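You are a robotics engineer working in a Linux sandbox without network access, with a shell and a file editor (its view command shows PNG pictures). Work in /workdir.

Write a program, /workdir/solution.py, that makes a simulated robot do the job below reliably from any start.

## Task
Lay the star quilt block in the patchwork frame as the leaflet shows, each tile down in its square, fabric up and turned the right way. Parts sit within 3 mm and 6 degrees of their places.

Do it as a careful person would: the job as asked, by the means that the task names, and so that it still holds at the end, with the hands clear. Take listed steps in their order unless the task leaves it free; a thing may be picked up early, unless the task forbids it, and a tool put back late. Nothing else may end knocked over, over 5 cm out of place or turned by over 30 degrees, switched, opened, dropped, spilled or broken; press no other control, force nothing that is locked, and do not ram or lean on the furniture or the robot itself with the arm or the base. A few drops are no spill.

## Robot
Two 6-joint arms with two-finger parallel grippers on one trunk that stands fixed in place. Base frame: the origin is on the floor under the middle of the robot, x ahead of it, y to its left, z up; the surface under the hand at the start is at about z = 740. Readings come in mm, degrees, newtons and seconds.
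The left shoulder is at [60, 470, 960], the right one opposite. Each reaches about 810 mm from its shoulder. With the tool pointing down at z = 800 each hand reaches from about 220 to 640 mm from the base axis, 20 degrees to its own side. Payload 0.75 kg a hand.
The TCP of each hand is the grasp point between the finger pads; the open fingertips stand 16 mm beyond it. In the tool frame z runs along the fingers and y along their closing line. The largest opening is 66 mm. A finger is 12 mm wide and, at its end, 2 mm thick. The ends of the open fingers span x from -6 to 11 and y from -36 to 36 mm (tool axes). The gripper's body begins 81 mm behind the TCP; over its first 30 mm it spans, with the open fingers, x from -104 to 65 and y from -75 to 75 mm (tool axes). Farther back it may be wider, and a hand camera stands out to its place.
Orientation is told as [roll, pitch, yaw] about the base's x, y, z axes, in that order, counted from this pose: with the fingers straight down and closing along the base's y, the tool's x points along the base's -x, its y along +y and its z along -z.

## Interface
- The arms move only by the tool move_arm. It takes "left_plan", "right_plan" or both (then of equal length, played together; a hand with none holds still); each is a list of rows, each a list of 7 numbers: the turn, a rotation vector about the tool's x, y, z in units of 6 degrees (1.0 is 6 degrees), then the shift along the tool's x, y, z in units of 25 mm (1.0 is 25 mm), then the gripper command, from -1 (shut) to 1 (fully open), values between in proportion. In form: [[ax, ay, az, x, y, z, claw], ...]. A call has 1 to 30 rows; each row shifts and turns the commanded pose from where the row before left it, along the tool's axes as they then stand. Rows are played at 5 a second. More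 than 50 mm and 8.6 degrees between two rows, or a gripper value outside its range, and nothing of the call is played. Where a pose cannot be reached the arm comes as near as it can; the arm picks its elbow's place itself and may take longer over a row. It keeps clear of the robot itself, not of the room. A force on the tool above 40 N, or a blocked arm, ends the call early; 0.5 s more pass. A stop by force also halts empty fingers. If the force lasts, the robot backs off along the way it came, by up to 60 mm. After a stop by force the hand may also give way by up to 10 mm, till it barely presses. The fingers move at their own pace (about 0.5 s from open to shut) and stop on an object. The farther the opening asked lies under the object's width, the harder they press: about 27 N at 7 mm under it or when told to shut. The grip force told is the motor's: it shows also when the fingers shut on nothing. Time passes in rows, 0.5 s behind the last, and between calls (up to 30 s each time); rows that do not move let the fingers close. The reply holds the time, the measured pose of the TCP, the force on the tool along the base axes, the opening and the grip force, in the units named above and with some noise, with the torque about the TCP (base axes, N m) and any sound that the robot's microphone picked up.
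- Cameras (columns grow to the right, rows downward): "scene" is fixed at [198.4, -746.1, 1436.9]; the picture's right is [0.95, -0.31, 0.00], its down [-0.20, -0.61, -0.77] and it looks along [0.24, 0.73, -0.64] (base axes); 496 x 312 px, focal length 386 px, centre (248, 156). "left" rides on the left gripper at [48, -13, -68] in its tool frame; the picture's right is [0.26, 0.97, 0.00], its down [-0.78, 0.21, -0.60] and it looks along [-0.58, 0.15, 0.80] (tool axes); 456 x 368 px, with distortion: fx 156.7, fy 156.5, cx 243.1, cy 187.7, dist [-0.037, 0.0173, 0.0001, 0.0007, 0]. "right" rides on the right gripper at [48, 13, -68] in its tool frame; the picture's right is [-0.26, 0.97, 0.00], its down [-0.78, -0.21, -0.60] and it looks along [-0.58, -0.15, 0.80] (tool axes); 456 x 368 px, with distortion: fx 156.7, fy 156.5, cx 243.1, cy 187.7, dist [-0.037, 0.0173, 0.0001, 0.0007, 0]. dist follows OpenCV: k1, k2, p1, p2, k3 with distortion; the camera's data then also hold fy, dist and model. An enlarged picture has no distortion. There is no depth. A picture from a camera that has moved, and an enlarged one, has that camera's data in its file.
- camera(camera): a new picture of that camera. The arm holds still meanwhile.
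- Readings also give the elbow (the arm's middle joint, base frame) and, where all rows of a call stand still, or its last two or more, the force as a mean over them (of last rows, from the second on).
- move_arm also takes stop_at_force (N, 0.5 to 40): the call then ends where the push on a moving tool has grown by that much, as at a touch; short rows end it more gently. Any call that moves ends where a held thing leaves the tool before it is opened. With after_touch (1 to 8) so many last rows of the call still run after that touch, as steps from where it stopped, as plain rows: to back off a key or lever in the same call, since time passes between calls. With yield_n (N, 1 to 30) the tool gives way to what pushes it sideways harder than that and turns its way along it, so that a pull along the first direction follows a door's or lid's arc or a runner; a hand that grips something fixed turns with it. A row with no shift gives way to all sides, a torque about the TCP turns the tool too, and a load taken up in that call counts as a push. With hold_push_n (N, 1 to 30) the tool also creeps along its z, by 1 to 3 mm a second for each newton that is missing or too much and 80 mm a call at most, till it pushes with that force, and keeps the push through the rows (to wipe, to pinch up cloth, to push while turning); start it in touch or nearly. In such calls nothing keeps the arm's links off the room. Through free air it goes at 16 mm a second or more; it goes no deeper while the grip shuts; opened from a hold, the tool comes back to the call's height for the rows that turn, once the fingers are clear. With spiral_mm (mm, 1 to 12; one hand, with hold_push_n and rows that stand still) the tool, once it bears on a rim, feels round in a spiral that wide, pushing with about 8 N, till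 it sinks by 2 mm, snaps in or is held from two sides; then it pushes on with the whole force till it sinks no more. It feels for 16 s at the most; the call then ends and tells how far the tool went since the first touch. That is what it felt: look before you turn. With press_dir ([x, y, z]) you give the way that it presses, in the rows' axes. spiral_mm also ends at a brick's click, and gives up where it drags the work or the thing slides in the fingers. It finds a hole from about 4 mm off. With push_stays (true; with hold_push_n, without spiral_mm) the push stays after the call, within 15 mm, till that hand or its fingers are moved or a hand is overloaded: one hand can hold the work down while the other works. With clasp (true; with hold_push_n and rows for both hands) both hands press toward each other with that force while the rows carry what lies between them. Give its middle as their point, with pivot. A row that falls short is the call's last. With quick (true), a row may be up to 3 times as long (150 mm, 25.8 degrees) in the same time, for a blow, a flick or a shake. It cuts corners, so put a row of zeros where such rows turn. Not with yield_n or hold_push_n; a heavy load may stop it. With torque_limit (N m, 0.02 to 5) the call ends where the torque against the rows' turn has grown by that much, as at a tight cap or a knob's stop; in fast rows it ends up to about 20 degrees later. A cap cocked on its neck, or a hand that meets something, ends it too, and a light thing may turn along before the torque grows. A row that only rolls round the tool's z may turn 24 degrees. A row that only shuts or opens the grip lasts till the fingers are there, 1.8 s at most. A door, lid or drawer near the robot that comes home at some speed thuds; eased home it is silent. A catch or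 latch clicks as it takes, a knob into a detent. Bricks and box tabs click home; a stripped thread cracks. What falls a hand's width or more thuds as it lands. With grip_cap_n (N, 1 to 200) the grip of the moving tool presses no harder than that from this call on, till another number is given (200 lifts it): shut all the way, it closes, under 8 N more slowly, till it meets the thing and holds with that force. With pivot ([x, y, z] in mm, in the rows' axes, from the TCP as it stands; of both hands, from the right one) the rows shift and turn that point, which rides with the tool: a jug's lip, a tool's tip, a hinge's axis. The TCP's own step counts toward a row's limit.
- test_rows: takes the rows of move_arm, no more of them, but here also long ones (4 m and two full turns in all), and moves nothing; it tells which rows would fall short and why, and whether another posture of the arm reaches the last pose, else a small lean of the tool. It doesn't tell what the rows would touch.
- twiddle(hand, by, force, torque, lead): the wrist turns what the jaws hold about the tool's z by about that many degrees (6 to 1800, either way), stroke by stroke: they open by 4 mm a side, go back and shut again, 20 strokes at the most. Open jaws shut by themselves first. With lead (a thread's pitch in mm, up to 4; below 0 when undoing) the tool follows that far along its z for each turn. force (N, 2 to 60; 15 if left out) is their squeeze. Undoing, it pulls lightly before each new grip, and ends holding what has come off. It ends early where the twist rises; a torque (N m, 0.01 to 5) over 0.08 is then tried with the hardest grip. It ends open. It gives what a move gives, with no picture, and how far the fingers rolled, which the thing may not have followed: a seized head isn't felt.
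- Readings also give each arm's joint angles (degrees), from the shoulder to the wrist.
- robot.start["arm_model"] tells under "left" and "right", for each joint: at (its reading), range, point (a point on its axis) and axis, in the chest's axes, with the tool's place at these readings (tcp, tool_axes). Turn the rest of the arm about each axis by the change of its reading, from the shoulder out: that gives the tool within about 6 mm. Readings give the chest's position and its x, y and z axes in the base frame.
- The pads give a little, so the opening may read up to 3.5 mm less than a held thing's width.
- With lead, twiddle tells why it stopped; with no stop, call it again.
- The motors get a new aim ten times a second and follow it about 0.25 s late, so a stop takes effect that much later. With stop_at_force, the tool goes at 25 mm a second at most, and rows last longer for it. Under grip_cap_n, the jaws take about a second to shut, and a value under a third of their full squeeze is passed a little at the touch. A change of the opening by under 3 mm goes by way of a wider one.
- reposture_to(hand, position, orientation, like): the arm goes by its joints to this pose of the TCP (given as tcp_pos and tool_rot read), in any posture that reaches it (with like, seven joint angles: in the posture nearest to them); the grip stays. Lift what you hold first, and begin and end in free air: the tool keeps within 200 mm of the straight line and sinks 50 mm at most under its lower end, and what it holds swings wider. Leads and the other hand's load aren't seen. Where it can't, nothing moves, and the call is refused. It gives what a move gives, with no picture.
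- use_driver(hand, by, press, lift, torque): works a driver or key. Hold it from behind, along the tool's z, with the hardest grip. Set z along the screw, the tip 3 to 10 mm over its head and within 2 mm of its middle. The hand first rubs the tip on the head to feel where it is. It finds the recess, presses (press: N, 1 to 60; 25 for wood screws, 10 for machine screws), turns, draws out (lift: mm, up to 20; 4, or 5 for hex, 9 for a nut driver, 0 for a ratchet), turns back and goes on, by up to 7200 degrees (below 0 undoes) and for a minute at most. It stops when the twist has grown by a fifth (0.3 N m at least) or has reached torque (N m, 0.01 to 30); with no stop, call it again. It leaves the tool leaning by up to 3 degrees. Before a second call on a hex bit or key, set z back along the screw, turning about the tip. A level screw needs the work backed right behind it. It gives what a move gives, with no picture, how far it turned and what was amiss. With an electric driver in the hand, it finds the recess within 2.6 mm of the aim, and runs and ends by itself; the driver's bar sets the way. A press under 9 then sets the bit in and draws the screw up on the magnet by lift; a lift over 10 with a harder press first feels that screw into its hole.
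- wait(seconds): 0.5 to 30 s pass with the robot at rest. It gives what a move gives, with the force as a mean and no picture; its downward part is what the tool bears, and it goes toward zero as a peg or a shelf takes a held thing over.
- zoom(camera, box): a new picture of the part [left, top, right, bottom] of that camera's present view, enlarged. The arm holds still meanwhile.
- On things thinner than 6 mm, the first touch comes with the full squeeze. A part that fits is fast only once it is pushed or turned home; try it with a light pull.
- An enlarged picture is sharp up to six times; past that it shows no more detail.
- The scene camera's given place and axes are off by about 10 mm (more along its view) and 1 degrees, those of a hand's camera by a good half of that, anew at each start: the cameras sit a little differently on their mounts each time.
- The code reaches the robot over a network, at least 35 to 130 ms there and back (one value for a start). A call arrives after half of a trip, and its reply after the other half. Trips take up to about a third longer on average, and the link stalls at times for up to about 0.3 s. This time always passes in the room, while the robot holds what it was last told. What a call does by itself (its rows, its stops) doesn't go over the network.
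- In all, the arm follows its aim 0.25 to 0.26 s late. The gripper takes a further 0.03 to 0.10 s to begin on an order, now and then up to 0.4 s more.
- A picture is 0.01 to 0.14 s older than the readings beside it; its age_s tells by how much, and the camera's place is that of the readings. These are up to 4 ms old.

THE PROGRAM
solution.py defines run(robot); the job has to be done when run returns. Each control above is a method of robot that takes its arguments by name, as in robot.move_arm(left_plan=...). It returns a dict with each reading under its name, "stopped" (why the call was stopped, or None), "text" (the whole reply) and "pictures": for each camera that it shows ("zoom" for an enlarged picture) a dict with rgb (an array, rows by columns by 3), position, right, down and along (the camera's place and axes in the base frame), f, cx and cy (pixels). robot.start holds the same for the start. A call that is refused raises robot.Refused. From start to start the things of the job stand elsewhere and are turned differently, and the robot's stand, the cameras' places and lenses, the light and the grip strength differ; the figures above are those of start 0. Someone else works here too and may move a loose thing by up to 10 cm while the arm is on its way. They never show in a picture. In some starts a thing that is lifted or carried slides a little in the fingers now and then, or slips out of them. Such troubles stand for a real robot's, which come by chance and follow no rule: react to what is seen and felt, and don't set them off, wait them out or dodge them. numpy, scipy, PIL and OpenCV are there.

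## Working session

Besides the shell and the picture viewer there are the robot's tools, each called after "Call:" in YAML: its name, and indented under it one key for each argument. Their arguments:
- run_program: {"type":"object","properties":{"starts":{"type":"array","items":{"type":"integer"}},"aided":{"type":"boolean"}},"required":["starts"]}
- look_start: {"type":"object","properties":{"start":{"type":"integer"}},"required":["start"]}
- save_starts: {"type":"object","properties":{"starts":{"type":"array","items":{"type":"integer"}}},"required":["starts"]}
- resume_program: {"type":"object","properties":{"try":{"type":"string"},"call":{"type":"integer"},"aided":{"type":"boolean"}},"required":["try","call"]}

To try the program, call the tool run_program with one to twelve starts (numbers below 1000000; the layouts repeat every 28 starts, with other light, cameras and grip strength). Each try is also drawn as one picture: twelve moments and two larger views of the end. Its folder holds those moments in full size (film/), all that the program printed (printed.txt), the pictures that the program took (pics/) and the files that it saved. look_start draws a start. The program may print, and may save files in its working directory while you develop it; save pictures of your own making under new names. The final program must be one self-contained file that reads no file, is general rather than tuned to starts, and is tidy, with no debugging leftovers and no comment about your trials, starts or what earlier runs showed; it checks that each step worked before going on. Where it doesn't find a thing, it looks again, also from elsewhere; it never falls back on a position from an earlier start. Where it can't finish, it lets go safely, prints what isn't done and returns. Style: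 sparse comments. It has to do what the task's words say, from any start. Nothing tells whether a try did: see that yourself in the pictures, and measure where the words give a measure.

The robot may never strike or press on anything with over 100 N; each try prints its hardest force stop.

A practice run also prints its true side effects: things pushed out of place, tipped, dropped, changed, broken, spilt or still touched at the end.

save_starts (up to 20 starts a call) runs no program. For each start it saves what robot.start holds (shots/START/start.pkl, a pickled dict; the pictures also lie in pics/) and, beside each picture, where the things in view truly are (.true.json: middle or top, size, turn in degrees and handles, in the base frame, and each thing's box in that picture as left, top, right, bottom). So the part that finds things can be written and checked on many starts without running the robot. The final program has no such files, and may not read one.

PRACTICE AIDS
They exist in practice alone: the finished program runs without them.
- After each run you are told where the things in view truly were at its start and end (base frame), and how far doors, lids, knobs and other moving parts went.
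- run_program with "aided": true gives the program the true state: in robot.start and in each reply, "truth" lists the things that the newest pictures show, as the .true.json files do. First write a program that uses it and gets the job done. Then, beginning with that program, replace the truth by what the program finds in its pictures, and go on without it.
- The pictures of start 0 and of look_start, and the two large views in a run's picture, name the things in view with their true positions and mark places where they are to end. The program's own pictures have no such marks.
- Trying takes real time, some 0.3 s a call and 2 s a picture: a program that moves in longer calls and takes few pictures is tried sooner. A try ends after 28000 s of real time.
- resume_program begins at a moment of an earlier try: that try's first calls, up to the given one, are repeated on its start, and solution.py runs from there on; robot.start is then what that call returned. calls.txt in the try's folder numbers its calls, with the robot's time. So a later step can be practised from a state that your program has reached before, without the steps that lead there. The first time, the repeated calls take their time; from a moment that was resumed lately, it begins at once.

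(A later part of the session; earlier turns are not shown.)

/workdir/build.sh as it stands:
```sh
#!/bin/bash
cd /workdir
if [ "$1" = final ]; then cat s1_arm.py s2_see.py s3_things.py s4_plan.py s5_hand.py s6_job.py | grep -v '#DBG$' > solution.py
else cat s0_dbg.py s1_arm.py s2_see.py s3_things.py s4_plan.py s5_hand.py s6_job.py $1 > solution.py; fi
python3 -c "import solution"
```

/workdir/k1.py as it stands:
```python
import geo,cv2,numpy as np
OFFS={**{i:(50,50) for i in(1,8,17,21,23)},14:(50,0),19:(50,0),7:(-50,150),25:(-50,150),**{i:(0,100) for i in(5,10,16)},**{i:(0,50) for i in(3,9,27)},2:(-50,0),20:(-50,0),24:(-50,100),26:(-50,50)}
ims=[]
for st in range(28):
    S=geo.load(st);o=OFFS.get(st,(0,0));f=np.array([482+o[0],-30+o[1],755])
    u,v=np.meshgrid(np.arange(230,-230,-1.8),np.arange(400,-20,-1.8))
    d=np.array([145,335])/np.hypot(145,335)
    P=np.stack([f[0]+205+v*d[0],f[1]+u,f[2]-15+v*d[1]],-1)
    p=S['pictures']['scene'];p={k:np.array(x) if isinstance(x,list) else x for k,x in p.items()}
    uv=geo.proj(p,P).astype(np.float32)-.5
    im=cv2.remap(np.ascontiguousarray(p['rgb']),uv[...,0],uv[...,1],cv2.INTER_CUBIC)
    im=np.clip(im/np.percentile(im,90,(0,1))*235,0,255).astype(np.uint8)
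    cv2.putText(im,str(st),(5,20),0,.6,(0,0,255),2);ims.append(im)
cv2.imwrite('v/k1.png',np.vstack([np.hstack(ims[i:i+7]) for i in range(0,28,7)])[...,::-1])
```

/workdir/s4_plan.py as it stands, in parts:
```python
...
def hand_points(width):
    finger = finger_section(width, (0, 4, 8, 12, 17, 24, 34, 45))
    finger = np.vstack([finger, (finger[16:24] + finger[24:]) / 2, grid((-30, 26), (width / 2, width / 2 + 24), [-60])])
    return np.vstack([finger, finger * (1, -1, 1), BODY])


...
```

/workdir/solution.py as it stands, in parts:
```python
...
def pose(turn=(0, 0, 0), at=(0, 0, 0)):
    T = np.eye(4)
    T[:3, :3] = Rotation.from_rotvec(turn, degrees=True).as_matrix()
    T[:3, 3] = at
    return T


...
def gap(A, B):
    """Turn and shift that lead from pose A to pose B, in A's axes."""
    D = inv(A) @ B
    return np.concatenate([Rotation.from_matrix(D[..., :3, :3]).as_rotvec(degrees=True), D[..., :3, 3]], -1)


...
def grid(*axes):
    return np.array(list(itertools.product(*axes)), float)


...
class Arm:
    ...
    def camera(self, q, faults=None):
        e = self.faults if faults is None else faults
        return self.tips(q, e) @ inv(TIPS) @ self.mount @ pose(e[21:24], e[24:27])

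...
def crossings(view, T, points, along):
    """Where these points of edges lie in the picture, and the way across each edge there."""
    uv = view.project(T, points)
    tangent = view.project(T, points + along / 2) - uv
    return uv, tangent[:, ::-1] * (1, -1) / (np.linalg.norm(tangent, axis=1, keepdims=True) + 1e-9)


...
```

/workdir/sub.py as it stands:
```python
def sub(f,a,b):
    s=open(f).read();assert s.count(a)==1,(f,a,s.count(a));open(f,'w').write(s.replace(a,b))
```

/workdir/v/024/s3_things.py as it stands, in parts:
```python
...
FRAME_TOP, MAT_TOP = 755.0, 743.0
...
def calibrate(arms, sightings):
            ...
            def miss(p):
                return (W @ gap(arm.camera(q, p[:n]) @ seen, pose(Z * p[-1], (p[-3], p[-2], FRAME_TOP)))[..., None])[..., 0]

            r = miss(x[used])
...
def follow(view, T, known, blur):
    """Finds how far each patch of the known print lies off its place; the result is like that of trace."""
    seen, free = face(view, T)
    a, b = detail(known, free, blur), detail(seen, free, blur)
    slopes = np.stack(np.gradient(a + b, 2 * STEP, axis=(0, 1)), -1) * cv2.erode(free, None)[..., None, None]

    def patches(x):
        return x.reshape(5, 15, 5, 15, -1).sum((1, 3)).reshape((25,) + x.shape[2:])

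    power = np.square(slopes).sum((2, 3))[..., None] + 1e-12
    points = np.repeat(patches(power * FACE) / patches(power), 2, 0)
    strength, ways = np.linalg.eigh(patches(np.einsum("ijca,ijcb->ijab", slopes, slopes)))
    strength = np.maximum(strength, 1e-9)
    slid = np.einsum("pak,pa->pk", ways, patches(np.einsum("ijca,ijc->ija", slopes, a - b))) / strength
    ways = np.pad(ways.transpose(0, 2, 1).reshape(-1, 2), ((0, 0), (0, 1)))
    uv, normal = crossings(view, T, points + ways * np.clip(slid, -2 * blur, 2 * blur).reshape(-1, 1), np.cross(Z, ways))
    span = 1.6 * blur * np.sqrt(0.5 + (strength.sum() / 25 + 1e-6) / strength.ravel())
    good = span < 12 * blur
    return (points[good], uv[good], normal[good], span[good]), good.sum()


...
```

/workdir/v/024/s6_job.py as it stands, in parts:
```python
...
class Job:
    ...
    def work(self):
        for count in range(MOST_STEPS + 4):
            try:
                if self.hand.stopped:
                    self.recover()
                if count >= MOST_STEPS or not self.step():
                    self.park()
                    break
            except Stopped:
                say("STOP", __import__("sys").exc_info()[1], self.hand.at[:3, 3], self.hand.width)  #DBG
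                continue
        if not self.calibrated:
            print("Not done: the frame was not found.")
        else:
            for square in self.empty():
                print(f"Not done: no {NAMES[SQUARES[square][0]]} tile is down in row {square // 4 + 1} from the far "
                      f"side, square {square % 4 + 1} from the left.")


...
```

View /workdir/v/k1.png

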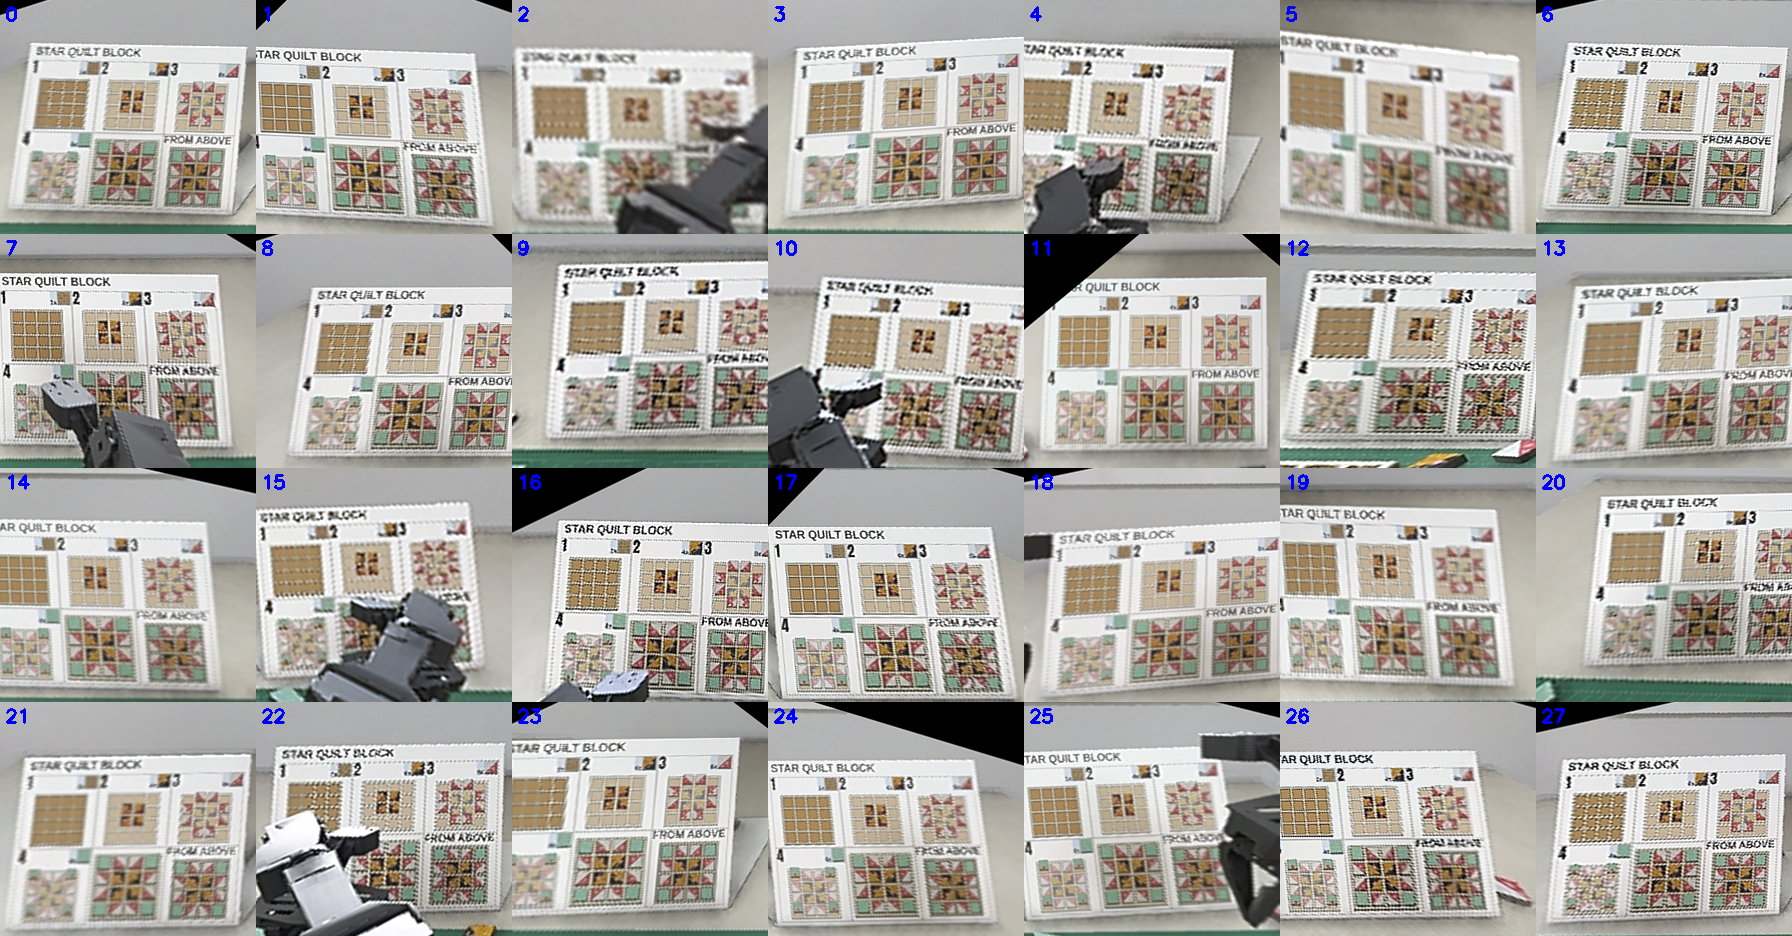

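```bash
cd /workdir && mkdir -p v/025pre && cp s[0-6]_*.py v/025pre/ && ./build.sh final && awk 'length>120{print FILENAME":"FNR": "length}' solution.py; python3 -m pyflakes solution.py 2>&1 | head; grep -n "DBG\|say(\|LOG\|TEST\|open(" solution.py; python3 - <<'EOF'
import ast,collections
src=open('/workdir/solution.py').read();t=ast.parse(src)
loads=collections.Counter()
for n in ast.walk(t):
    if isinstance(n,ast.Name) and isinstance(n.ctx,ast.Load): loads[n.id]+=1
    if isinstance(n,ast.Attribute) and isinstance(n.ctx,ast.Load): loads[n.attr]+=1
for n in ast.walk(t):
    if isinstance(n,(ast.FunctionDef,ast.ClassDef)) and not loads[n.name] and not n.name.startswith('__'): print('unused def',n.name)
    if isinstance(n,ast.Name) and isinstance(n.ctx,ast.Store) and not loads[n.id] and n.id!='_': print('unused',n.id,n.lineno)
    if isinstance(n,ast.Attribute) and isinstance(n.ctx,ast.Store) and not loads[n.attr]: print('unused attr',n.attr,n.lineno)
for f in ast.walk(t):
    if isinstance(f,ast.FunctionDef):
        L={n.id for n in ast.walk(f) if isinstance(n,ast.Name) and isinstance(n.ctx,ast.Load)}
        for n in ast.walk(f):
            if isinstance(n,ast.Name) and isinstance(n.ctx,ast.Store) and n.id not in L and n.id!='_': print('local unused',f.name,n.id,n.lineno)
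        for a in f.args.args:
            if a.arg not in L and a.arg not in('self','_'): print('arg unused',f.name,a.arg)
EOF
grep -n "#" solution.py; wc solution.py
```

```text
solution.py:400: 124
solution.py:541: 121
python3.13: No module named pyflakes
unused def run
77:# ---------------------------------------------------------------- arms
85:# Spread of the faults: joint zeros, sag, links, shoulder tilt and place, camera turn and place.
179:# ---------------------------------------------------------------- pictures
191:        # What is overexposed but still lacks red is the green fabric.
277:# ---------------------------------------------------------------- the things
284:# The leaflet on its stand in the frame's axes, and how far it may stand off that place.
288:# Colours relative to the frame's rails.
415:# A tile's axes lie in the middle of its fabric; its yellow or red half is toward +x +y.
557:# ---------------------------------------------------------------- planning
559:# The leaflet's block from above, far row first: each square's tile and the turn of its coloured half.
567:# Grips: the tile's side, the hand's lean about the closing line (camera up) and the way off the middle.
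571:# Ways to come at a tile: twisted, tilted, or gripping higher up.
573:# A green tile's rows of dots may run another way than in the leaflet only if there is no other way to lay it.
575:# Far squares are reached with the tile tipped, its low edge first.
817:# ---------------------------------------------------------------- moving
819:# How far each joint's command must lead its reading: against gravity, and against friction.
962:# ---------------------------------------------------------------- the job
964:# Views of the work: place from the frame's middle (ahead, to the arm's side), height, wrist roll and lean.
971:# A stray tile lies on the mat, on the rails or on other tiles.
974:# How well a print must agree, by kind; the green one is faint.
 1500  9576 72167 solution.py
```

```bash
cd /workdir && python3 - <<'EOF'
from sub import sub
sub('s3_things.py','''                return (W @ gap(arm.camera(q, p[:n]) @ seen, pose(Z * p[-1], (p[-3], p[-2], FRAME_TOP)))[..., None])[..., 0]
''','''                frame = pose(Z * p[-1], (p[-3], p[-2], FRAME_TOP))
                return (W @ gap(arm.camera(q, p[:n]) @ seen, frame)[..., None])[..., 0]
''')
sub('s3_things.py','''    uv, normal = crossings(view, T, points + ways * np.clip(slid, -2 * blur, 2 * blur).reshape(-1, 1), np.cross(Z, ways))
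''','''    slid = np.clip(slid, -2 * blur, 2 * blur).reshape(-1, 1)
    uv, normal = crossings(view, T, points + ways * slid, np.cross(Z, ways))
''')
sub('s4_plan.py','''    finger = np.vstack([finger, (finger[16:24] + finger[24:]) / 2, grid((-30, 26), (width / 2, width / 2 + 24), [-60])])
''','''    root = grid((-30, 26), (width / 2, width / 2 + 24), [-60])
    finger = np.vstack([finger, (finger[16:24] + finger[24:]) / 2, root])
''')
sub('s6_job.py','''            except Stopped:
''','''            except (Stopped, np.linalg.LinAlgError):
''')
sub('s6_job.py','''self.hand.width)  #DBG
                continue
''','''self.hand.width)  #DBG
                self.hand.stopped = True
''')
EOF
./build.sh final && awk 'length>120{print FILENAME":"FNR": "length}' solution.py; tail -32 solution.py; bash stat.sh 023; bash stat.sh 024; ls runs/023_start115; head -5 runs/023_start115/calls.txt
```

```text
                or self.nudge(kind, squares, 30, 6) or self.loosen(kind) or self.hunt(kind))

    def recover(self):
        """After a stop: backs away, and puts back a tile that is still held; one that is lost is sought anew."""
        self.hand.recover()
        for tile in [t for t in self.tiles if t.hold is not None]:
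            if self.hand.holding:
                self.put_back(tile)
            else:
                self.tiles.remove(tile)
                self.hunts = 0

    def work(self):
        for count in range(MOST_STEPS + 4):
            try:
                if self.hand.stopped:
                    self.recover()
                if count >= MOST_STEPS or not self.step():
                    self.park()
                    break
            except (Stopped, np.linalg.LinAlgError):
                self.hand.stopped = True
        if not self.calibrated:
            print("Not done: the frame was not found.")
        else:
            for square in self.empty():
                print(f"Not done: no {NAMES[SQUARES[square][0]]} tile is down in row {square // 4 + 1} from the far "
                      f"side, square {square % 4 + 1} from the left.")


def run(robot):
    Job(robot).work()
runs/023_start115 17 picks 1 failed 0 drops 0 stops 0 slid 1 gone 0 putback 1 notseated 0 notseen 0 noframe 1 push tiles [4 8 4]
runs/023_start117 16 picks 0 failed 0 drops 0 stops 0 slid 0 gone 0 putback 0 notseated 0 notseen 0 noframe 0 push tiles [4 8 4]
runs/023_start118 17 picks 1 failed 0 drops 0 stops 2 slid 1 gone 0 putback 0 notseated 0 notseen 0 noframe 0 push tiles [4 8 4]
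runs/023_start122 16 picks 0 failed 0 drops 0 stops 2 slid 0 gone 0 putback 0 notseated 0 notseen 0 noframe 0 push tiles [4 8 4]
runs/023_start123 16 picks 0 failed 0 drops 0 stops 0 slid 0 gone 0 putback 0 notseated 0 notseen 0 noframe 0 push tiles [4 8 4]
runs/023_start124 16 picks 0 failed 0 drops 0 stops 0 slid 0 gone 0 putback 0 notseated 0 notseen 0 noframe 0 push tiles [4 8 4]
runs/023_start125 20 picks 0 failed 0 drops 0 stops 1 slid 0 gone 3 putback 0 notseated 0 notseen 0 noframe 0 push tiles [4 8 4]
runs/023_start127 17 picks 1 failed 0 drops 0 stops 0 slid 1 gone 0 putback 1 notseated 0 notseen 0 noframe 1 push tiles [4 7 4]
runs/023_start128 17 picks 1 failed 0 drops 0 stops 0 slid 1 gone 0 putback 1 notseated 0 notseen 0 noframe 1 push tiles [4 8 4]
runs/023_start130 16 picks 0 failed 0 drops 0 stops 0 slid 0 gone 0 putback 0 notseated 0 notseen 0 noframe 0 push tiles [4 8 4]
runs/023_start132 16 picks 0 failed 0 drops 0 stops 0 slid 0 gone 0 putback 0 notseated 0 notseen 2 noframe 0 push tiles [4 8 4]
runs/023_start134 18 picks 1 failed 0 drops 0 stops 0 slid 1 gone 1 putback 0 notseated 0 notseen 2 noframe 0 push tiles [4 8 4]
runs/024_start139 23 picks 1 failed 7 drops 7 stops 0 slid 1 gone 0 putback 2 notseated 0 notseen 0 noframe 3 push tiles [4 8 4]
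runs/024_start141 25 picks 1 failed 8 drops 8 stops 0 slid 2 gone 0 putback 0 notseated 0 notseen 0 noframe 0 push tiles [4 8 4]
runs/024_start148 27 picks 0 failed 9 drops 9 stops 1 slid 1 gone 0 putback 0 notseated 0 notseen 0 noframe 0 push tiles [4 8 4]
runs/024_start149 26 picks 1 failed 8 drops 9 stops 2 slid 0 gone 0 putback 0 notseated 0 notseen 0 noframe 0 push tiles [4 8 4]
runs/024_start161 24 picks 0 failed 8 drops 8 stops 0 slid 0 gone 0 putback 1 notseated 0 notseen 0 noframe 1 push tiles [4 8 4]
runs/024_start163 26 picks 1 failed 8 drops 8 stops 0 slid 2 gone 0 putback 2 notseated 0 notseen 0 noframe 2 push tiles [4 8 4]
runs/024_start75 24 picks 0 failed 8 drops 8 stops 0 slid 1 gone 1 putback 0 notseated 0 notseen 3 noframe 0 push tiles [4 8 4]
runs/024_start80 25 picks 1 failed 8 drops 8 stops 1 slid 1 gone 0 putback 1 notseated 0 notseen 0 noframe 1 push tiles [4 8 4]
calls.txt
film
film.png
log.pkl
pics
printed.txt
say.txt
solution.py
1 1.8 s reposture_to
2 3.4 s reposture_to
3 7.9 s move_arm
4 8.0 s camera
5 12.4 s move_arm
```

Call:
run_program:
  starts: [168,169,170,175,176,182,185,187,189,191,193,194]

```text
start 168: the program ran to its end; ended at 952 s after 497 calls; force stops 0; side effects: none; picture: runs/025_start168/film.png
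truly, at the start (base frame, mm): yellow and black patch tile middle [525.0, 160.0, 750.0], turned -180.0 degrees; red and white patch tile middle [357.0, -209.0, 750.0], turned -78.0 degrees; red and white patch tile middle [507.0, -382.0, 750.0], turned 89.0 degrees; green dotted patch tile middle [340.0, -327.0, 750.0], turned 24.0 degrees; yellow and black patch tile middle [445.0, 160.0, 750.0], turned -90.0 degrees; red and white patch tile middle [445.0, -220.0, 750.0], turned 93.0 degrees; red and white patch tile middle [525.0, 242.0, 750.0], turned -176.0 degrees; green dotted patch tile middle [445.0, 242.0, 750.0], turned 88.0 degrees; yellow and black patch tile middle [605.0, -220.0, 750.0], turned 0.0 degrees; red and white patch tile middle [365.0, 242.0, 750.0], turned 89.0 degrees; red and white patch tile middle [668.0, -311.0, 750.0], turned 14.0 degrees; green dotted patch tile middle [605.0, 160.0, 750.0], turned 92.0 degrees; yellow and black patch tile middle [525.0, -220.0, 750.0], turned 177.0 degrees; red and white patch tile middle [607.0, 284.0, 750.0], turned -176.0 degrees; red and white patch tile middle [320.0, 164.0, 750.0], turned -141.0 degrees; green dotted patch tile middle [525.0, -302.0, 750.0], turned 3.0 degrees
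truly, at the end (base frame, mm): yellow and black patch tile middle [512.0, 1.0, 758.0], turned 91.0 degrees; red and white patch tile middle [390.0, -61.0, 758.0], turned 90.0 degrees; red and white patch tile middle [513.0, -121.0, 758.0], turned -180.0 degrees; green dotted patch tile middle [574.0, -121.0, 758.0], turned -90.0 degrees; yellow and black patch tile middle [451.0, 2.0, 758.0], turned -179.0 degrees; red and white patch tile middle [452.0, -120.0, 758.0], turned -90.0 degrees; red and white patch tile middle [573.0, 2.0, 758.0], turned -89.0 degrees; green dotted patch tile middle [573.0, 63.0, 758.0], turned 0.0 degrees; yellow and black patch tile middle [512.0, -60.0, 758.0], turned 0.0 degrees; red and white patch tile middle [451.0, 63.0, 758.0], turned 0.0 degrees; red and white patch tile middle [574.0, -59.0, 758.0], turned 0.0 degrees; green dotted patch tile middle [389.0, 62.0, 758.0], turned 91.0 degrees; yellow and black patch tile middle [452.0, -60.0, 758.0], turned -90.0 degrees; red and white patch tile middle [389.0, 1.0, 758.0], turned -180.0 degrees; red and white patch tile middle [512.0, 63.0, 758.0], turned 91.0 degrees; green dotted patch tile middle [390.0, -121.0, 758.0], turned -179.0 degrees

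start 169: the program ran to its end; ended at 917 s after 482 calls; force stops 0; side effects: none; picture: runs/025_start169/film.png
truly, at the start (base frame, mm): yellow and black patch tile middle [575.0, 210.0, 750.0], turned -180.0 degrees; red and white patch tile middle [394.0, -184.0, 750.0], turned 106.0 degrees; red and white patch tile middle [446.0, -336.0, 750.0], turned -99.0 degrees; green dotted patch tile middle [415.0, -252.0, 750.0], turned 2.0 degrees; yellow and black patch tile middle [492.0, 230.0, 750.0], turned 25.0 degrees; red and white patch tile middle [497.0, -178.0, 750.0], turned -167.0 degrees; red and white patch tile middle [574.0, 305.0, 750.0], turned -113.0 degrees; green dotted patch tile middle [490.0, 322.0, 750.0], turned 28.0 degrees; yellow and black patch tile middle [655.0, -170.0, 750.0], turned 0.0 degrees; red and white patch tile middle [373.0, 305.0, 750.0], turned -96.0 degrees; red and white patch tile middle [684.0, -262.0, 750.0], turned 8.0 degrees; green dotted patch tile middle [655.0, 210.0, 750.0], turned 92.0 degrees; yellow and black patch tile middle [575.0, -170.0, 750.0], turned 177.0 degrees; red and white patch tile middle [655.0, 292.0, 750.0], turned 180.0 degrees; red and white patch tile middle [393.0, 225.0, 750.0], turned 127.0 degrees; green dotted patch tile middle [574.0, -267.0, 750.0], turned -41.0 degrees
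truly, at the end (base frame, mm): yellow and black patch tile middle [501.0, -10.0, 758.0], turned -91.0 degrees; red and white patch tile middle [501.0, -72.0, 758.0], turned -90.0 degrees; red and white patch tile middle [439.0, -11.0, 758.0], turned 90.0 degrees; green dotted patch tile middle [624.0, -72.0, 758.0], turned -90.0 degrees; yellow and black patch tile middle [562.0, 51.0, 758.0], turned 90.0 degrees; red and white patch tile middle [562.0, -72.0, 758.0], turned 180.0 degrees; red and white patch tile middle [440.0, 51.0, 758.0], turned 180.0 degrees; green dotted patch tile middle [624.0, 111.0, 758.0], turned 0.0 degrees; yellow and black patch tile middle [563.0, -10.0, 758.0], turned 0.0 degrees; red and white patch tile middle [502.0, 112.0, 758.0], turned 0.0 degrees; red and white patch tile middle [624.0, -11.0, 758.0], turned 0.0 degrees; green dotted patch tile middle [441.0, 112.0, 758.0], turned 90.0 degrees; yellow and black patch tile middle [501.0, 51.0, 758.0], turned 180.0 degrees; red and white patch tile middle [563.0, 111.0, 758.0], turned 90.0 degrees; red and white patch tile middle [624.0, 50.0, 758.0], turned -90.0 degrees; green dotted patch tile middle [440.0, -72.0, 758.0], turned 180.0 degrees

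start 170: the program ran to its end; ended at 993 s after 524 calls; force stops 0; side effects: none; picture: runs/025_start170/film.png
truly, at the start (base frame, mm): yellow and black patch tile middle [475.0, 160.0, 750.0], turned -180.0 degrees; red and white patch tile middle [315.0, -220.0, 750.0], turned 1.0 degrees; red and white patch tile middle [363.0, -307.0, 750.0], turned -21.0 degrees; green dotted patch tile middle [279.0, -323.0, 750.0], turned -77.0 degrees; yellow and black patch tile middle [395.0, 160.0, 750.0], turned -90.0 degrees; red and white patch tile middle [410.0, -211.0, 750.0], turned -173.0 degrees; red and white patch tile middle [474.0, 265.0, 750.0], turned 19.0 degrees; green dotted patch tile middle [395.0, 242.0, 750.0], turned 88.0 degrees; yellow and black patch tile middle [641.0, -285.0, 749.0], turned -23.0 degrees; red and white patch tile middle [317.0, 263.0, 750.0], turned 86.0 degrees; red and white patch tile middle [546.0, -365.0, 750.0], turned -100.0 degrees; green dotted patch tile middle [555.0, 160.0, 750.0], turned 92.0 degrees; yellow and black patch tile middle [475.0, -220.0, 750.0], turned 177.0 degrees; red and white patch tile middle [586.0, 281.0, 750.0], turned 93.0 degrees; red and white patch tile middle [304.0, 156.0, 750.0], turned -99.0 degrees; green dotted patch tile middle [468.0, -369.0, 750.0], turned 67.0 degrees
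truly, at the end (base frame, mm): yellow and black patch tile middle [401.0, 1.0, 758.0], turned -179.0 degrees; red and white patch tile middle [463.0, -121.0, 758.0], turned 180.0 degrees; red and white patch tile middle [401.0, -121.0, 758.0], turned -90.0 degrees; green dotted patch tile middle [340.0, -121.0, 758.0], turned -180.0 degrees; yellow and black patch tile middle [462.0, 0.0, 758.0], turned 90.0 degrees; red and white patch tile middle [340.0, -60.0, 758.0], turned 90.0 degrees; red and white patch tile middle [463.0, 62.0, 758.0], turned 90.0 degrees; green dotted patch tile middle [524.0, 62.0, 758.0], turned 0.0 degrees; yellow and black patch tile middle [462.0, -61.0, 758.0], turned 0.0 degrees; red and white patch tile middle [524.0, 2.0, 758.0], turned -90.0 degrees; red and white patch tile middle [524.0, -60.0, 758.0], turned 0.0 degrees; green dotted patch tile middle [340.0, 62.0, 758.0], turned 90.0 degrees; yellow and black patch tile middle [402.0, -60.0, 758.0], turned -90.0 degrees; red and white patch tile middle [401.0, 62.0, 758.0], turned 0.0 degrees; red and white patch tile middle [340.0, 0.0, 758.0], turned 180.0 degrees; green dotted patch tile middle [524.0, -121.0, 758.0], turned -90.0 degrees

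start 175: the program ran to its end; ended at 873 s after 477 calls; force stops 0; side effects: none; picture: runs/025_start175/film.png
truly, at the start (base frame, mm): yellow and black patch tile middle [464.0, 297.0, 750.0], turned 28.0 degrees; red and white patch tile middle [280.0, -80.0, 750.0], turned -176.0 degrees; red and white patch tile middle [395.0, -160.0, 750.0], turned -126.0 degrees; green dotted patch tile middle [315.0, -152.0, 750.0], turned 2.0 degrees; yellow and black patch tile middle [395.0, 310.0, 750.0], turned -90.0 degrees; red and white patch tile middle [395.0, -70.0, 750.0], turned 93.0 degrees; red and white patch tile middle [518.0, 386.0, 750.0], turned -64.0 degrees; green dotted patch tile middle [427.0, 465.0, 750.0], turned 143.0 degrees; yellow and black patch tile middle [555.0, -70.0, 750.0], turned 0.0 degrees; red and white patch tile middle [306.0, 420.0, 750.0], turned 120.0 degrees; red and white patch tile middle [555.0, -152.0, 750.0], turned 178.0 degrees; green dotted patch tile middle [555.0, 310.0, 750.0], turned 92.0 degrees; yellow and black patch tile middle [475.0, -70.0, 750.0], turned 177.0 degrees; red and white patch tile middle [574.0, 466.0, 750.0], turned -49.0 degrees; red and white patch tile middle [314.0, 296.0, 750.0], turned 61.0 degrees; green dotted patch tile middle [475.0, -152.0, 750.0], turned 3.0 degrees
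truly, at the end (base frame, mm): yellow and black patch tile middle [401.0, 88.0, 758.0], turned -90.0 degrees; red and white patch tile middle [524.0, 149.0, 758.0], turned -90.0 degrees; red and white patch tile middle [461.0, 27.0, 758.0], turned 180.0 degrees; green dotted patch tile middle [522.0, 27.0, 758.0], turned -90.0 degrees; yellow and black patch tile middle [461.0, 150.0, 758.0], turned 90.0 degrees; red and white patch tile middle [339.0, 150.0, 758.0], turned -180.0 degrees; red and white patch tile middle [340.0, 89.0, 758.0], turned 90.0 degrees; green dotted patch tile middle [340.0, 211.0, 758.0], turned 90.0 degrees; yellow and black patch tile middle [461.0, 88.0, 758.0], turned 0.0 degrees; red and white patch tile middle [523.0, 88.0, 758.0], turned 0.0 degrees; red and white patch tile middle [400.0, 27.0, 758.0], turned -90.0 degrees; green dotted patch tile middle [523.0, 211.0, 758.0], turned 0.0 degrees; yellow and black patch tile middle [400.0, 150.0, 758.0], turned 180.0 degrees; red and white patch tile middle [462.0, 210.0, 758.0], turned 90.0 degrees; red and white patch tile middle [401.0, 211.0, 758.0], turned 0.0 degrees; green dotted patch tile middle [339.0, 28.0, 758.0], turned 180.0 degrees

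start 176: the program ran to its end; ended at 1002 s after 522 calls; force stops 0; side effects: none; picture: runs/025_start176/film.png
truly, at the start (base frame, mm): yellow and black patch tile middle [575.0, 210.0, 750.0], turned -180.0 degrees; red and white patch tile middle [389.0, -178.0, 750.0], turned 149.0 degrees; red and white patch tile middle [528.0, -341.0, 750.0], turned -103.0 degrees; green dotted patch tile middle [380.0, -252.0, 750.0], turned -102.0 degrees; yellow and black patch tile middle [494.0, 232.0, 750.0], turned -45.0 degrees; red and white patch tile middle [475.0, -157.0, 750.0], turned 57.0 degrees; red and white patch tile middle [575.0, 292.0, 750.0], turned -176.0 degrees; green dotted patch tile middle [447.0, 314.0, 750.0], turned 9.0 degrees; yellow and black patch tile middle [659.0, -188.0, 750.0], turned 163.0 degrees; red and white patch tile middle [374.0, 278.0, 750.0], turned -16.0 degrees; red and white patch tile middle [646.0, -330.0, 750.0], turned 160.0 degrees; green dotted patch tile middle [655.0, 210.0, 750.0], turned 92.0 degrees; yellow and black patch tile middle [586.0, -183.0, 750.0], turned -180.0 degrees; red and white patch tile middle [655.0, 292.0, 750.0], turned 180.0 degrees; red and white patch tile middle [415.0, 210.0, 750.0], turned 87.0 degrees; green dotted patch tile middle [575.0, -252.0, 750.0], turned 3.0 degrees
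truly, at the end (base frame, mm): yellow and black patch tile middle [562.0, 50.0, 758.0], turned 90.0 degrees; red and white patch tile middle [501.0, -71.0, 758.0], turned -90.0 degrees; red and white patch tile middle [623.0, -10.0, 758.0], turned 0.0 degrees; green dotted patch tile middle [440.0, -72.0, 758.0], turned 180.0 degrees; yellow and black patch tile middle [501.0, 50.0, 758.0], turned -180.0 degrees; red and white patch tile middle [440.0, -11.0, 758.0], turned 90.0 degrees; red and white patch tile middle [501.0, 112.0, 758.0], turned 0.0 degrees; green dotted patch tile middle [623.0, 112.0, 758.0], turned 0.0 degrees; yellow and black patch tile middle [502.0, -11.0, 758.0], turned -90.0 degrees; red and white patch tile middle [623.0, 51.0, 758.0], turned -90.0 degrees; red and white patch tile middle [563.0, -72.0, 758.0], turned 180.0 degrees; green dotted patch tile middle [439.0, 112.0, 758.0], turned 90.0 degrees; yellow and black patch tile middle [562.0, -10.0, 758.0], turned 0.0 degrees; red and white patch tile middle [562.0, 112.0, 758.0], turned 90.0 degrees; red and white patch tile middle [439.0, 51.0, 758.0], turned -180.0 degrees; green dotted patch tile middle [624.0, -72.0, 758.0], turned -90.0 degrees

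start 182: the program ran to its end; ended at 920 s after 465 calls; force stops 0; side effects: none; picture: runs/025_start182/film.png
truly, at the start (base frame, mm): yellow and black patch tile middle [575.0, 160.0, 750.0], turned -180.0 degrees; red and white patch tile middle [366.0, -224.0, 750.0], turned 75.0 degrees; red and white patch tile middle [499.0, -323.0, 750.0], turned -126.0 degrees; green dotted patch tile middle [378.0, -335.0, 750.0], turned 93.0 degrees; yellow and black patch tile middle [495.0, 160.0, 750.0], turned -90.0 degrees; red and white patch tile middle [495.0, -220.0, 750.0], turned 93.0 degrees; red and white patch tile middle [575.0, 242.0, 750.0], turned -176.0 degrees; green dotted patch tile middle [495.0, 242.0, 750.0], turned 88.0 degrees; yellow and black patch tile middle [655.0, -220.0, 750.0], turned 0.0 degrees; red and white patch tile middle [399.0, 315.0, 750.0], turned -24.0 degrees; red and white patch tile middle [702.0, -290.0, 750.0], turned 82.0 degrees; green dotted patch tile middle [655.0, 160.0, 750.0], turned 92.0 degrees; yellow and black patch tile middle [572.0, -199.0, 750.0], turned 83.0 degrees; red and white patch tile middle [625.0, 334.0, 750.0], turned 104.0 degrees; red and white patch tile middle [415.0, 160.0, 750.0], turned 87.0 degrees; green dotted patch tile middle [587.0, -322.0, 750.0], turned -160.0 degrees
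truly, at the end (base frame, mm): yellow and black patch tile middle [563.0, 1.0, 758.0], turned 90.0 degrees; red and white patch tile middle [441.0, -60.0, 758.0], turned 90.0 degrees; red and white patch tile middle [501.0, -122.0, 758.0], turned -89.0 degrees; green dotted patch tile middle [440.0, -122.0, 758.0], turned -180.0 degrees; yellow and black patch tile middle [501.0, 1.0, 758.0], turned 180.0 degrees; red and white patch tile middle [623.0, -60.0, 758.0], turned 0.0 degrees; red and white patch tile middle [501.0, 62.0, 758.0], turned 0.0 degrees; green dotted patch tile middle [623.0, 62.0, 758.0], turned 0.0 degrees; yellow and black patch tile middle [563.0, -60.0, 758.0], turned 0.0 degrees; red and white patch tile middle [624.0, 1.0, 758.0], turned -90.0 degrees; red and white patch tile middle [563.0, -122.0, 758.0], turned 180.0 degrees; green dotted patch tile middle [440.0, 62.0, 758.0], turned 90.0 degrees; yellow and black patch tile middle [502.0, -60.0, 758.0], turned -90.0 degrees; red and white patch tile middle [562.0, 62.0, 758.0], turned 90.0 degrees; red and white patch tile middle [440.0, 1.0, 758.0], turned 180.0 degrees; green dotted patch tile middle [624.0, -121.0, 758.0], turned -90.0 degrees

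start 185: the program ran to its end; ended at 1282 s after 661 calls; force stops 0; side effects: none; picture: runs/025_start185/film.png
truly, at the start (base frame, mm): yellow and black patch tile middle [575.0, 210.0, 750.0], turned -180.0 degrees; red and white patch tile middle [415.0, -170.0, 750.0], turned 1.0 degrees; red and white patch tile middle [453.0, -269.0, 750.0], turned 0.0 degrees; green dotted patch tile middle [372.0, -255.0, 750.0], turned 15.0 degrees; yellow and black patch tile middle [495.0, 210.0, 750.0], turned -90.0 degrees; red and white patch tile middle [495.0, -170.0, 750.0], turned 93.0 degrees; red and white patch tile middle [575.0, 292.0, 750.0], turned -176.0 degrees; green dotted patch tile middle [495.0, 292.0, 750.0], turned 88.0 degrees; yellow and black patch tile middle [678.0, -171.0, 750.0], turned -145.0 degrees; red and white patch tile middle [415.0, 273.0, 750.0], turned 89.0 degrees; red and white patch tile middle [695.0, -340.0, 750.0], turned -96.0 degrees; green dotted patch tile middle [655.0, 210.0, 750.0], turned 92.0 degrees; yellow and black patch tile middle [575.0, -170.0, 750.0], turned 177.0 degrees; red and white patch tile middle [722.0, 291.0, 750.0], turned 165.0 degrees; red and white patch tile middle [415.0, 210.0, 750.0], turned 87.0 degrees; green dotted patch tile middle [621.0, -265.0, 750.0], turned 28.0 degrees
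truly, at the end (base frame, mm): yellow and black patch tile middle [562.0, 49.0, 758.0], turned 90.0 degrees; red and white patch tile middle [561.0, -73.0, 758.0], turned 180.0 degrees; red and white patch tile middle [439.0, -12.0, 758.0], turned 90.0 degrees; green dotted patch tile middle [622.0, -74.0, 758.0], turned -90.0 degrees; yellow and black patch tile middle [500.0, 50.0, 758.0], turned 180.0 degrees; red and white patch tile middle [623.0, -12.0, 758.0], turned 0.0 degrees; red and white patch tile middle [623.0, 48.0, 758.0], turned -90.0 degrees; green dotted patch tile middle [623.0, 111.0, 758.0], turned 0.0 degrees; yellow and black patch tile middle [500.0, -12.0, 758.0], turned -90.0 degrees; red and white patch tile middle [501.0, 111.0, 758.0], turned 0.0 degrees; red and white patch tile middle [500.0, -73.0, 758.0], turned -91.0 degrees; green dotted patch tile middle [440.0, 111.0, 758.0], turned 89.0 degrees; yellow and black patch tile middle [562.0, -12.0, 758.0], turned 0.0 degrees; red and white patch tile middle [562.0, 111.0, 758.0], turned 90.0 degrees; red and white patch tile middle [439.0, 50.0, 758.0], turned -180.0 degrees; green dotted patch tile middle [439.0, -72.0, 758.0], turned 180.0 degrees

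start 187: the program ran to its end; ended at 950 s after 497 calls; force stops 0; side effects: none; picture: runs/025_start187/film.png
truly, at the start (base frame, mm): yellow and black patch tile middle [575.0, 160.0, 750.0], turned -180.0 degrees; red and white patch tile middle [415.0, -220.0, 750.0], turned 1.0 degrees; red and white patch tile middle [504.0, -294.0, 750.0], turned 85.0 degrees; green dotted patch tile middle [395.0, -303.0, 750.0], turned 18.0 degrees; yellow and black patch tile middle [495.0, 160.0, 750.0], turned -90.0 degrees; red and white patch tile middle [493.0, -199.0, 750.0], turned -12.0 degrees; red and white patch tile middle [570.0, 322.0, 750.0], turned -26.0 degrees; green dotted patch tile middle [470.0, 308.0, 750.0], turned -171.0 degrees; yellow and black patch tile middle [655.0, -220.0, 750.0], turned 0.0 degrees; red and white patch tile middle [415.0, 242.0, 750.0], turned 89.0 degrees; red and white patch tile middle [687.0, -311.0, 750.0], turned 49.0 degrees; green dotted patch tile middle [655.0, 160.0, 750.0], turned 92.0 degrees; yellow and black patch tile middle [575.0, -220.0, 750.0], turned 177.0 degrees; red and white patch tile middle [615.0, 242.0, 750.0], turned -168.0 degrees; red and white patch tile middle [434.0, 180.0, 750.0], turned 180.0 degrees; green dotted patch tile middle [575.0, -302.0, 750.0], turned 3.0 degrees
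truly, at the end (base frame, mm): yellow and black patch tile middle [561.0, 1.0, 758.0], turned 90.0 degrees; red and white patch tile middle [439.0, -60.0, 758.0], turned 90.0 degrees; red and white patch tile middle [500.0, -121.0, 758.0], turned -90.0 degrees; green dotted patch tile middle [438.0, -121.0, 758.0], turned 180.0 degrees; yellow and black patch tile middle [500.0, 2.0, 758.0], turned 180.0 degrees; red and white patch tile middle [561.0, -122.0, 758.0], turned 180.0 degrees; red and white patch tile middle [622.0, 1.0, 758.0], turned -90.0 degrees; green dotted patch tile middle [622.0, 63.0, 758.0], turned 0.0 degrees; yellow and black patch tile middle [561.0, -60.0, 758.0], turned 0.0 degrees; red and white patch tile middle [438.0, 2.0, 758.0], turned 179.0 degrees; red and white patch tile middle [622.0, -60.0, 758.0], turned 0.0 degrees; green dotted patch tile middle [439.0, 63.0, 758.0], turned 90.0 degrees; yellow and black patch tile middle [500.0, -60.0, 758.0], turned -90.0 degrees; red and white patch tile middle [561.0, 63.0, 758.0], turned 90.0 degrees; red and white patch tile middle [500.0, 63.0, 758.0], turned 0.0 degrees; green dotted patch tile middle [622.0, -121.0, 758.0], turned -90.0 degrees

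start 189: the program ran to its end; ended at 1025 s after 522 calls; force stops 0; side effects: none; picture: runs/025_start189/film.png
truly, at the start (base frame, mm): yellow and black patch tile middle [575.0, 210.0, 750.0], turned -180.0 degrees; red and white patch tile middle [371.0, -207.0, 750.0], turned 20.0 degrees; red and white patch tile middle [495.0, -252.0, 750.0], turned 177.0 degrees; green dotted patch tile middle [409.0, -313.0, 750.0], turned -30.0 degrees; yellow and black patch tile middle [495.0, 210.0, 750.0], turned -90.0 degrees; red and white patch tile middle [495.0, -170.0, 750.0], turned 93.0 degrees; red and white patch tile middle [564.0, 306.0, 750.0], turned 158.0 degrees; green dotted patch tile middle [486.0, 321.0, 750.0], turned -131.0 degrees; yellow and black patch tile middle [655.0, -170.0, 750.0], turned 0.0 degrees; red and white patch tile middle [374.0, 344.0, 750.0], turned -154.0 degrees; red and white patch tile middle [689.0, -263.0, 750.0], turned -112.0 degrees; green dotted patch tile middle [655.0, 210.0, 750.0], turned 92.0 degrees; yellow and black patch tile middle [571.0, -151.0, 750.0], turned -170.0 degrees; red and white patch tile middle [680.0, 283.0, 750.0], turned 99.0 degrees; red and white patch tile middle [379.0, 207.0, 750.0], turned 31.0 degrees; green dotted patch tile middle [570.0, -268.0, 750.0], turned -50.0 degrees
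truly, at the end (base frame, mm): yellow and black patch tile middle [561.0, 52.0, 758.0], turned 90.0 degrees; red and white patch tile middle [439.0, -10.0, 758.0], turned 90.0 degrees; red and white patch tile middle [562.0, -71.0, 758.0], turned -179.0 degrees; green dotted patch tile middle [623.0, -70.0, 758.0], turned -90.0 degrees; yellow and black patch tile middle [500.0, 51.0, 758.0], turned -180.0 degrees; red and white patch tile middle [623.0, -9.0, 758.0], turned 0.0 degrees; red and white patch tile middle [439.0, 51.0, 758.0], turned -180.0 degrees; green dotted patch tile middle [622.0, 113.0, 758.0], turned 0.0 degrees; yellow and black patch tile middle [561.0, -9.0, 758.0], turned 0.0 degrees; red and white patch tile middle [623.0, 52.0, 758.0], turned -90.0 degrees; green dotted patch tile middle [438.0, 112.0, 758.0], turned 90.0 degrees; yellow and black patch tile middle [500.0, -10.0, 758.0], turned -89.0 degrees; red and white patch tile middle [500.0, 112.0, 758.0], turned 1.0 degrees; red and white patch tile middle [561.0, 113.0, 758.0], turned 91.0 degrees; green dotted patch tile middle [439.0, -72.0, 758.0], turned -180.0 degrees

start 191: the program ran to its end; ended at 1036 s after 551 calls; force stops 0; side effects: none; picture: runs/025_start191/film.png
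truly, at the start (base frame, mm): yellow and black patch tile middle [566.0, 200.0, 750.0], turned 22.0 degrees; red and white patch tile middle [415.0, -170.0, 750.0], turned 1.0 degrees; red and white patch tile middle [536.0, -345.0, 750.0], turned -129.0 degrees; green dotted patch tile middle [373.0, -255.0, 750.0], turned 105.0 degrees; yellow and black patch tile middle [495.0, 210.0, 750.0], turned -90.0 degrees; red and white patch tile middle [506.0, -194.0, 750.0], turned -73.0 degrees; red and white patch tile middle [582.0, 314.0, 750.0], turned 142.0 degrees; green dotted patch tile middle [503.0, 307.0, 750.0], turned 170.0 degrees; yellow and black patch tile middle [646.0, -176.0, 750.0], turned -51.0 degrees; red and white patch tile middle [385.0, 304.0, 750.0], turned 76.0 degrees; red and white patch tile middle [623.0, -338.0, 750.0], turned 20.0 degrees; green dotted patch tile middle [675.0, 220.0, 750.0], turned -84.0 degrees; yellow and black patch tile middle [575.0, -170.0, 750.0], turned 177.0 degrees; red and white patch tile middle [655.0, 292.0, 750.0], turned 180.0 degrees; red and white patch tile middle [415.0, 210.0, 750.0], turned 87.0 degrees; green dotted patch tile middle [575.0, -252.0, 750.0], turned 3.0 degrees
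truly, at the end (base frame, mm): yellow and black patch tile middle [567.0, 47.0, 758.0], turned 89.0 degrees; red and white patch tile middle [503.0, -73.0, 758.0], turned -91.0 degrees; red and white patch tile middle [443.0, -11.0, 758.0], turned 89.0 degrees; green dotted patch tile middle [445.0, 111.0, 758.0], turned 89.0 degrees; yellow and black patch tile middle [506.0, 48.0, 758.0], turned 179.0 degrees; red and white patch tile middle [626.0, -14.0, 758.0], turned -1.0 degrees; red and white patch tile middle [507.0, 109.0, 758.0], turned -1.0 degrees; green dotted patch tile middle [629.0, 108.0, 758.0], turned -1.0 degrees; yellow and black patch tile middle [565.0, -13.0, 758.0], turned -1.0 degrees; red and white patch tile middle [628.0, 47.0, 758.0], turned -91.0 degrees; red and white patch tile middle [564.0, -75.0, 758.0], turned 178.0 degrees; green dotted patch tile middle [441.0, -72.0, 758.0], turned 179.0 degrees; yellow and black patch tile middle [505.0, -12.0, 758.0], turned -91.0 degrees; red and white patch tile middle [568.0, 109.0, 758.0], turned 88.0 degrees; red and white patch tile middle [444.0, 51.0, 758.0], turned 179.0 degrees; green dotted patch tile middle [625.0, -76.0, 758.0], turned -91.0 degrees

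start 193: the program ran to its end; ended at 880 s after 450 calls; force stops 0; side effects: none; picture: runs/025_start193/film.png
truly, at the start (base frame, mm): yellow and black patch tile middle [475.0, 310.0, 750.0], turned -180.0 degrees; red and white patch tile middle [315.0, -70.0, 750.0], turned 1.0 degrees; red and white patch tile middle [395.0, -152.0, 750.0], turned 177.0 degrees; green dotted patch tile middle [290.0, -166.0, 750.0], turned 149.0 degrees; yellow and black patch tile middle [395.0, 310.0, 750.0], turned -90.0 degrees; red and white patch tile middle [395.0, -70.0, 750.0], turned 93.0 degrees; red and white patch tile middle [475.0, 392.0, 750.0], turned -176.0 degrees; green dotted patch tile middle [406.0, 404.0, 750.0], turned -101.0 degrees; yellow and black patch tile middle [555.0, -70.0, 750.0], turned 0.0 degrees; red and white patch tile middle [295.0, 420.0, 750.0], turned -165.0 degrees; red and white patch tile middle [639.0, -133.0, 749.0], turned -87.0 degrees; green dotted patch tile middle [578.0, 338.0, 750.0], turned 77.0 degrees; yellow and black patch tile middle [475.0, -70.0, 750.0], turned 177.0 degrees; red and white patch tile middle [556.0, 451.0, 750.0], turned -14.0 degrees; red and white patch tile middle [315.0, 310.0, 750.0], turned 87.0 degrees; green dotted patch tile middle [527.0, -211.0, 750.0], turned -129.0 degrees
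truly, at the end (base frame, mm): yellow and black patch tile middle [463.0, 149.0, 758.0], turned 89.0 degrees; red and white patch tile middle [401.0, 211.0, 758.0], turned -1.0 degrees; red and white patch tile middle [462.0, 27.0, 758.0], turned 180.0 degrees; green dotted patch tile middle [522.0, 26.0, 758.0], turned -90.0 degrees; yellow and black patch tile middle [401.0, 150.0, 758.0], turned 179.0 degrees; red and white patch tile middle [340.0, 151.0, 758.0], turned 180.0 degrees; red and white patch tile middle [340.0, 89.0, 758.0], turned 89.0 degrees; green dotted patch tile middle [524.0, 210.0, 758.0], turned 0.0 degrees; yellow and black patch tile middle [462.0, 88.0, 758.0], turned 0.0 degrees; red and white patch tile middle [523.0, 88.0, 758.0], turned 0.0 degrees; red and white patch tile middle [400.0, 28.0, 758.0], turned -90.0 degrees; green dotted patch tile middle [341.0, 212.0, 758.0], turned 90.0 degrees; yellow and black patch tile middle [401.0, 89.0, 758.0], turned -91.0 degrees; red and white patch tile middle [462.0, 211.0, 758.0], turned 89.0 degrees; red and white patch tile middle [523.0, 149.0, 758.0], turned -91.0 degrees; green dotted patch tile middle [339.0, 28.0, 758.0], turned 180.0 degrees

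start 194: the program ran to its end; ended at 866 s after 481 calls; force stops 0; side effects: none; picture: runs/025_start194/film.png
truly, at the start (base frame, mm): yellow and black patch tile middle [475.0, 210.0, 750.0], turned -180.0 degrees; red and white patch tile middle [315.0, -170.0, 750.0], turned 1.0 degrees; red and white patch tile middle [375.0, -304.0, 750.0], turned 4.0 degrees; green dotted patch tile middle [304.0, -302.0, 750.0], turned -165.0 degrees; yellow and black patch tile middle [406.0, 221.0, 750.0], turned -28.0 degrees; red and white patch tile middle [408.0, -183.0, 750.0], turned 177.0 degrees; red and white patch tile middle [474.0, 335.0, 750.0], turned -27.0 degrees; green dotted patch tile middle [395.0, 292.0, 750.0], turned 88.0 degrees; yellow and black patch tile middle [555.0, -170.0, 750.0], turned 0.0 degrees; red and white patch tile middle [313.0, 324.0, 750.0], turned 121.0 degrees; red and white patch tile middle [707.0, -238.0, 747.0], turned 60.0 degrees; green dotted patch tile middle [562.0, 200.0, 750.0], turned -134.0 degrees; yellow and black patch tile middle [475.0, -170.0, 750.0], turned 177.0 degrees; red and white patch tile middle [559.0, 314.0, 750.0], turned 121.0 degrees; red and white patch tile middle [322.0, 223.0, 750.0], turned 65.0 degrees; green dotted patch tile middle [506.0, -269.0, 750.0], turned 163.0 degrees
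truly, at the end (base frame, mm): yellow and black patch tile middle [401.0, 51.0, 758.0], turned -180.0 degrees; red and white patch tile middle [339.0, 51.0, 758.0], turned -180.0 degrees; red and white patch tile middle [401.0, -72.0, 758.0], turned -90.0 degrees; green dotted patch tile middle [524.0, -71.0, 758.0], turned -90.0 degrees; yellow and black patch tile middle [462.0, 51.0, 758.0], turned 90.0 degrees; red and white patch tile middle [463.0, -71.0, 758.0], turned 180.0 degrees; red and white patch tile middle [523.0, 51.0, 758.0], turned -90.0 degrees; green dotted patch tile middle [523.0, 113.0, 758.0], turned 0.0 degrees; yellow and black patch tile middle [401.0, -10.0, 758.0], turned -90.0 degrees; red and white patch tile middle [462.0, 112.0, 758.0], turned 90.0 degrees; red and white patch tile middle [524.0, -10.0, 758.0], turned 0.0 degrees; green dotted patch tile middle [339.0, 111.0, 758.0], turned 90.0 degrees; yellow and black patch tile middle [462.0, -10.0, 758.0], turned 0.0 degrees; red and white patch tile middle [401.0, 112.0, 758.0], turned 0.0 degrees; red and white patch tile middle [340.0, -11.0, 758.0], turned 90.0 degrees; green dotted patch tile middle [340.0, -72.0, 758.0], turned -180.0 degrees
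```

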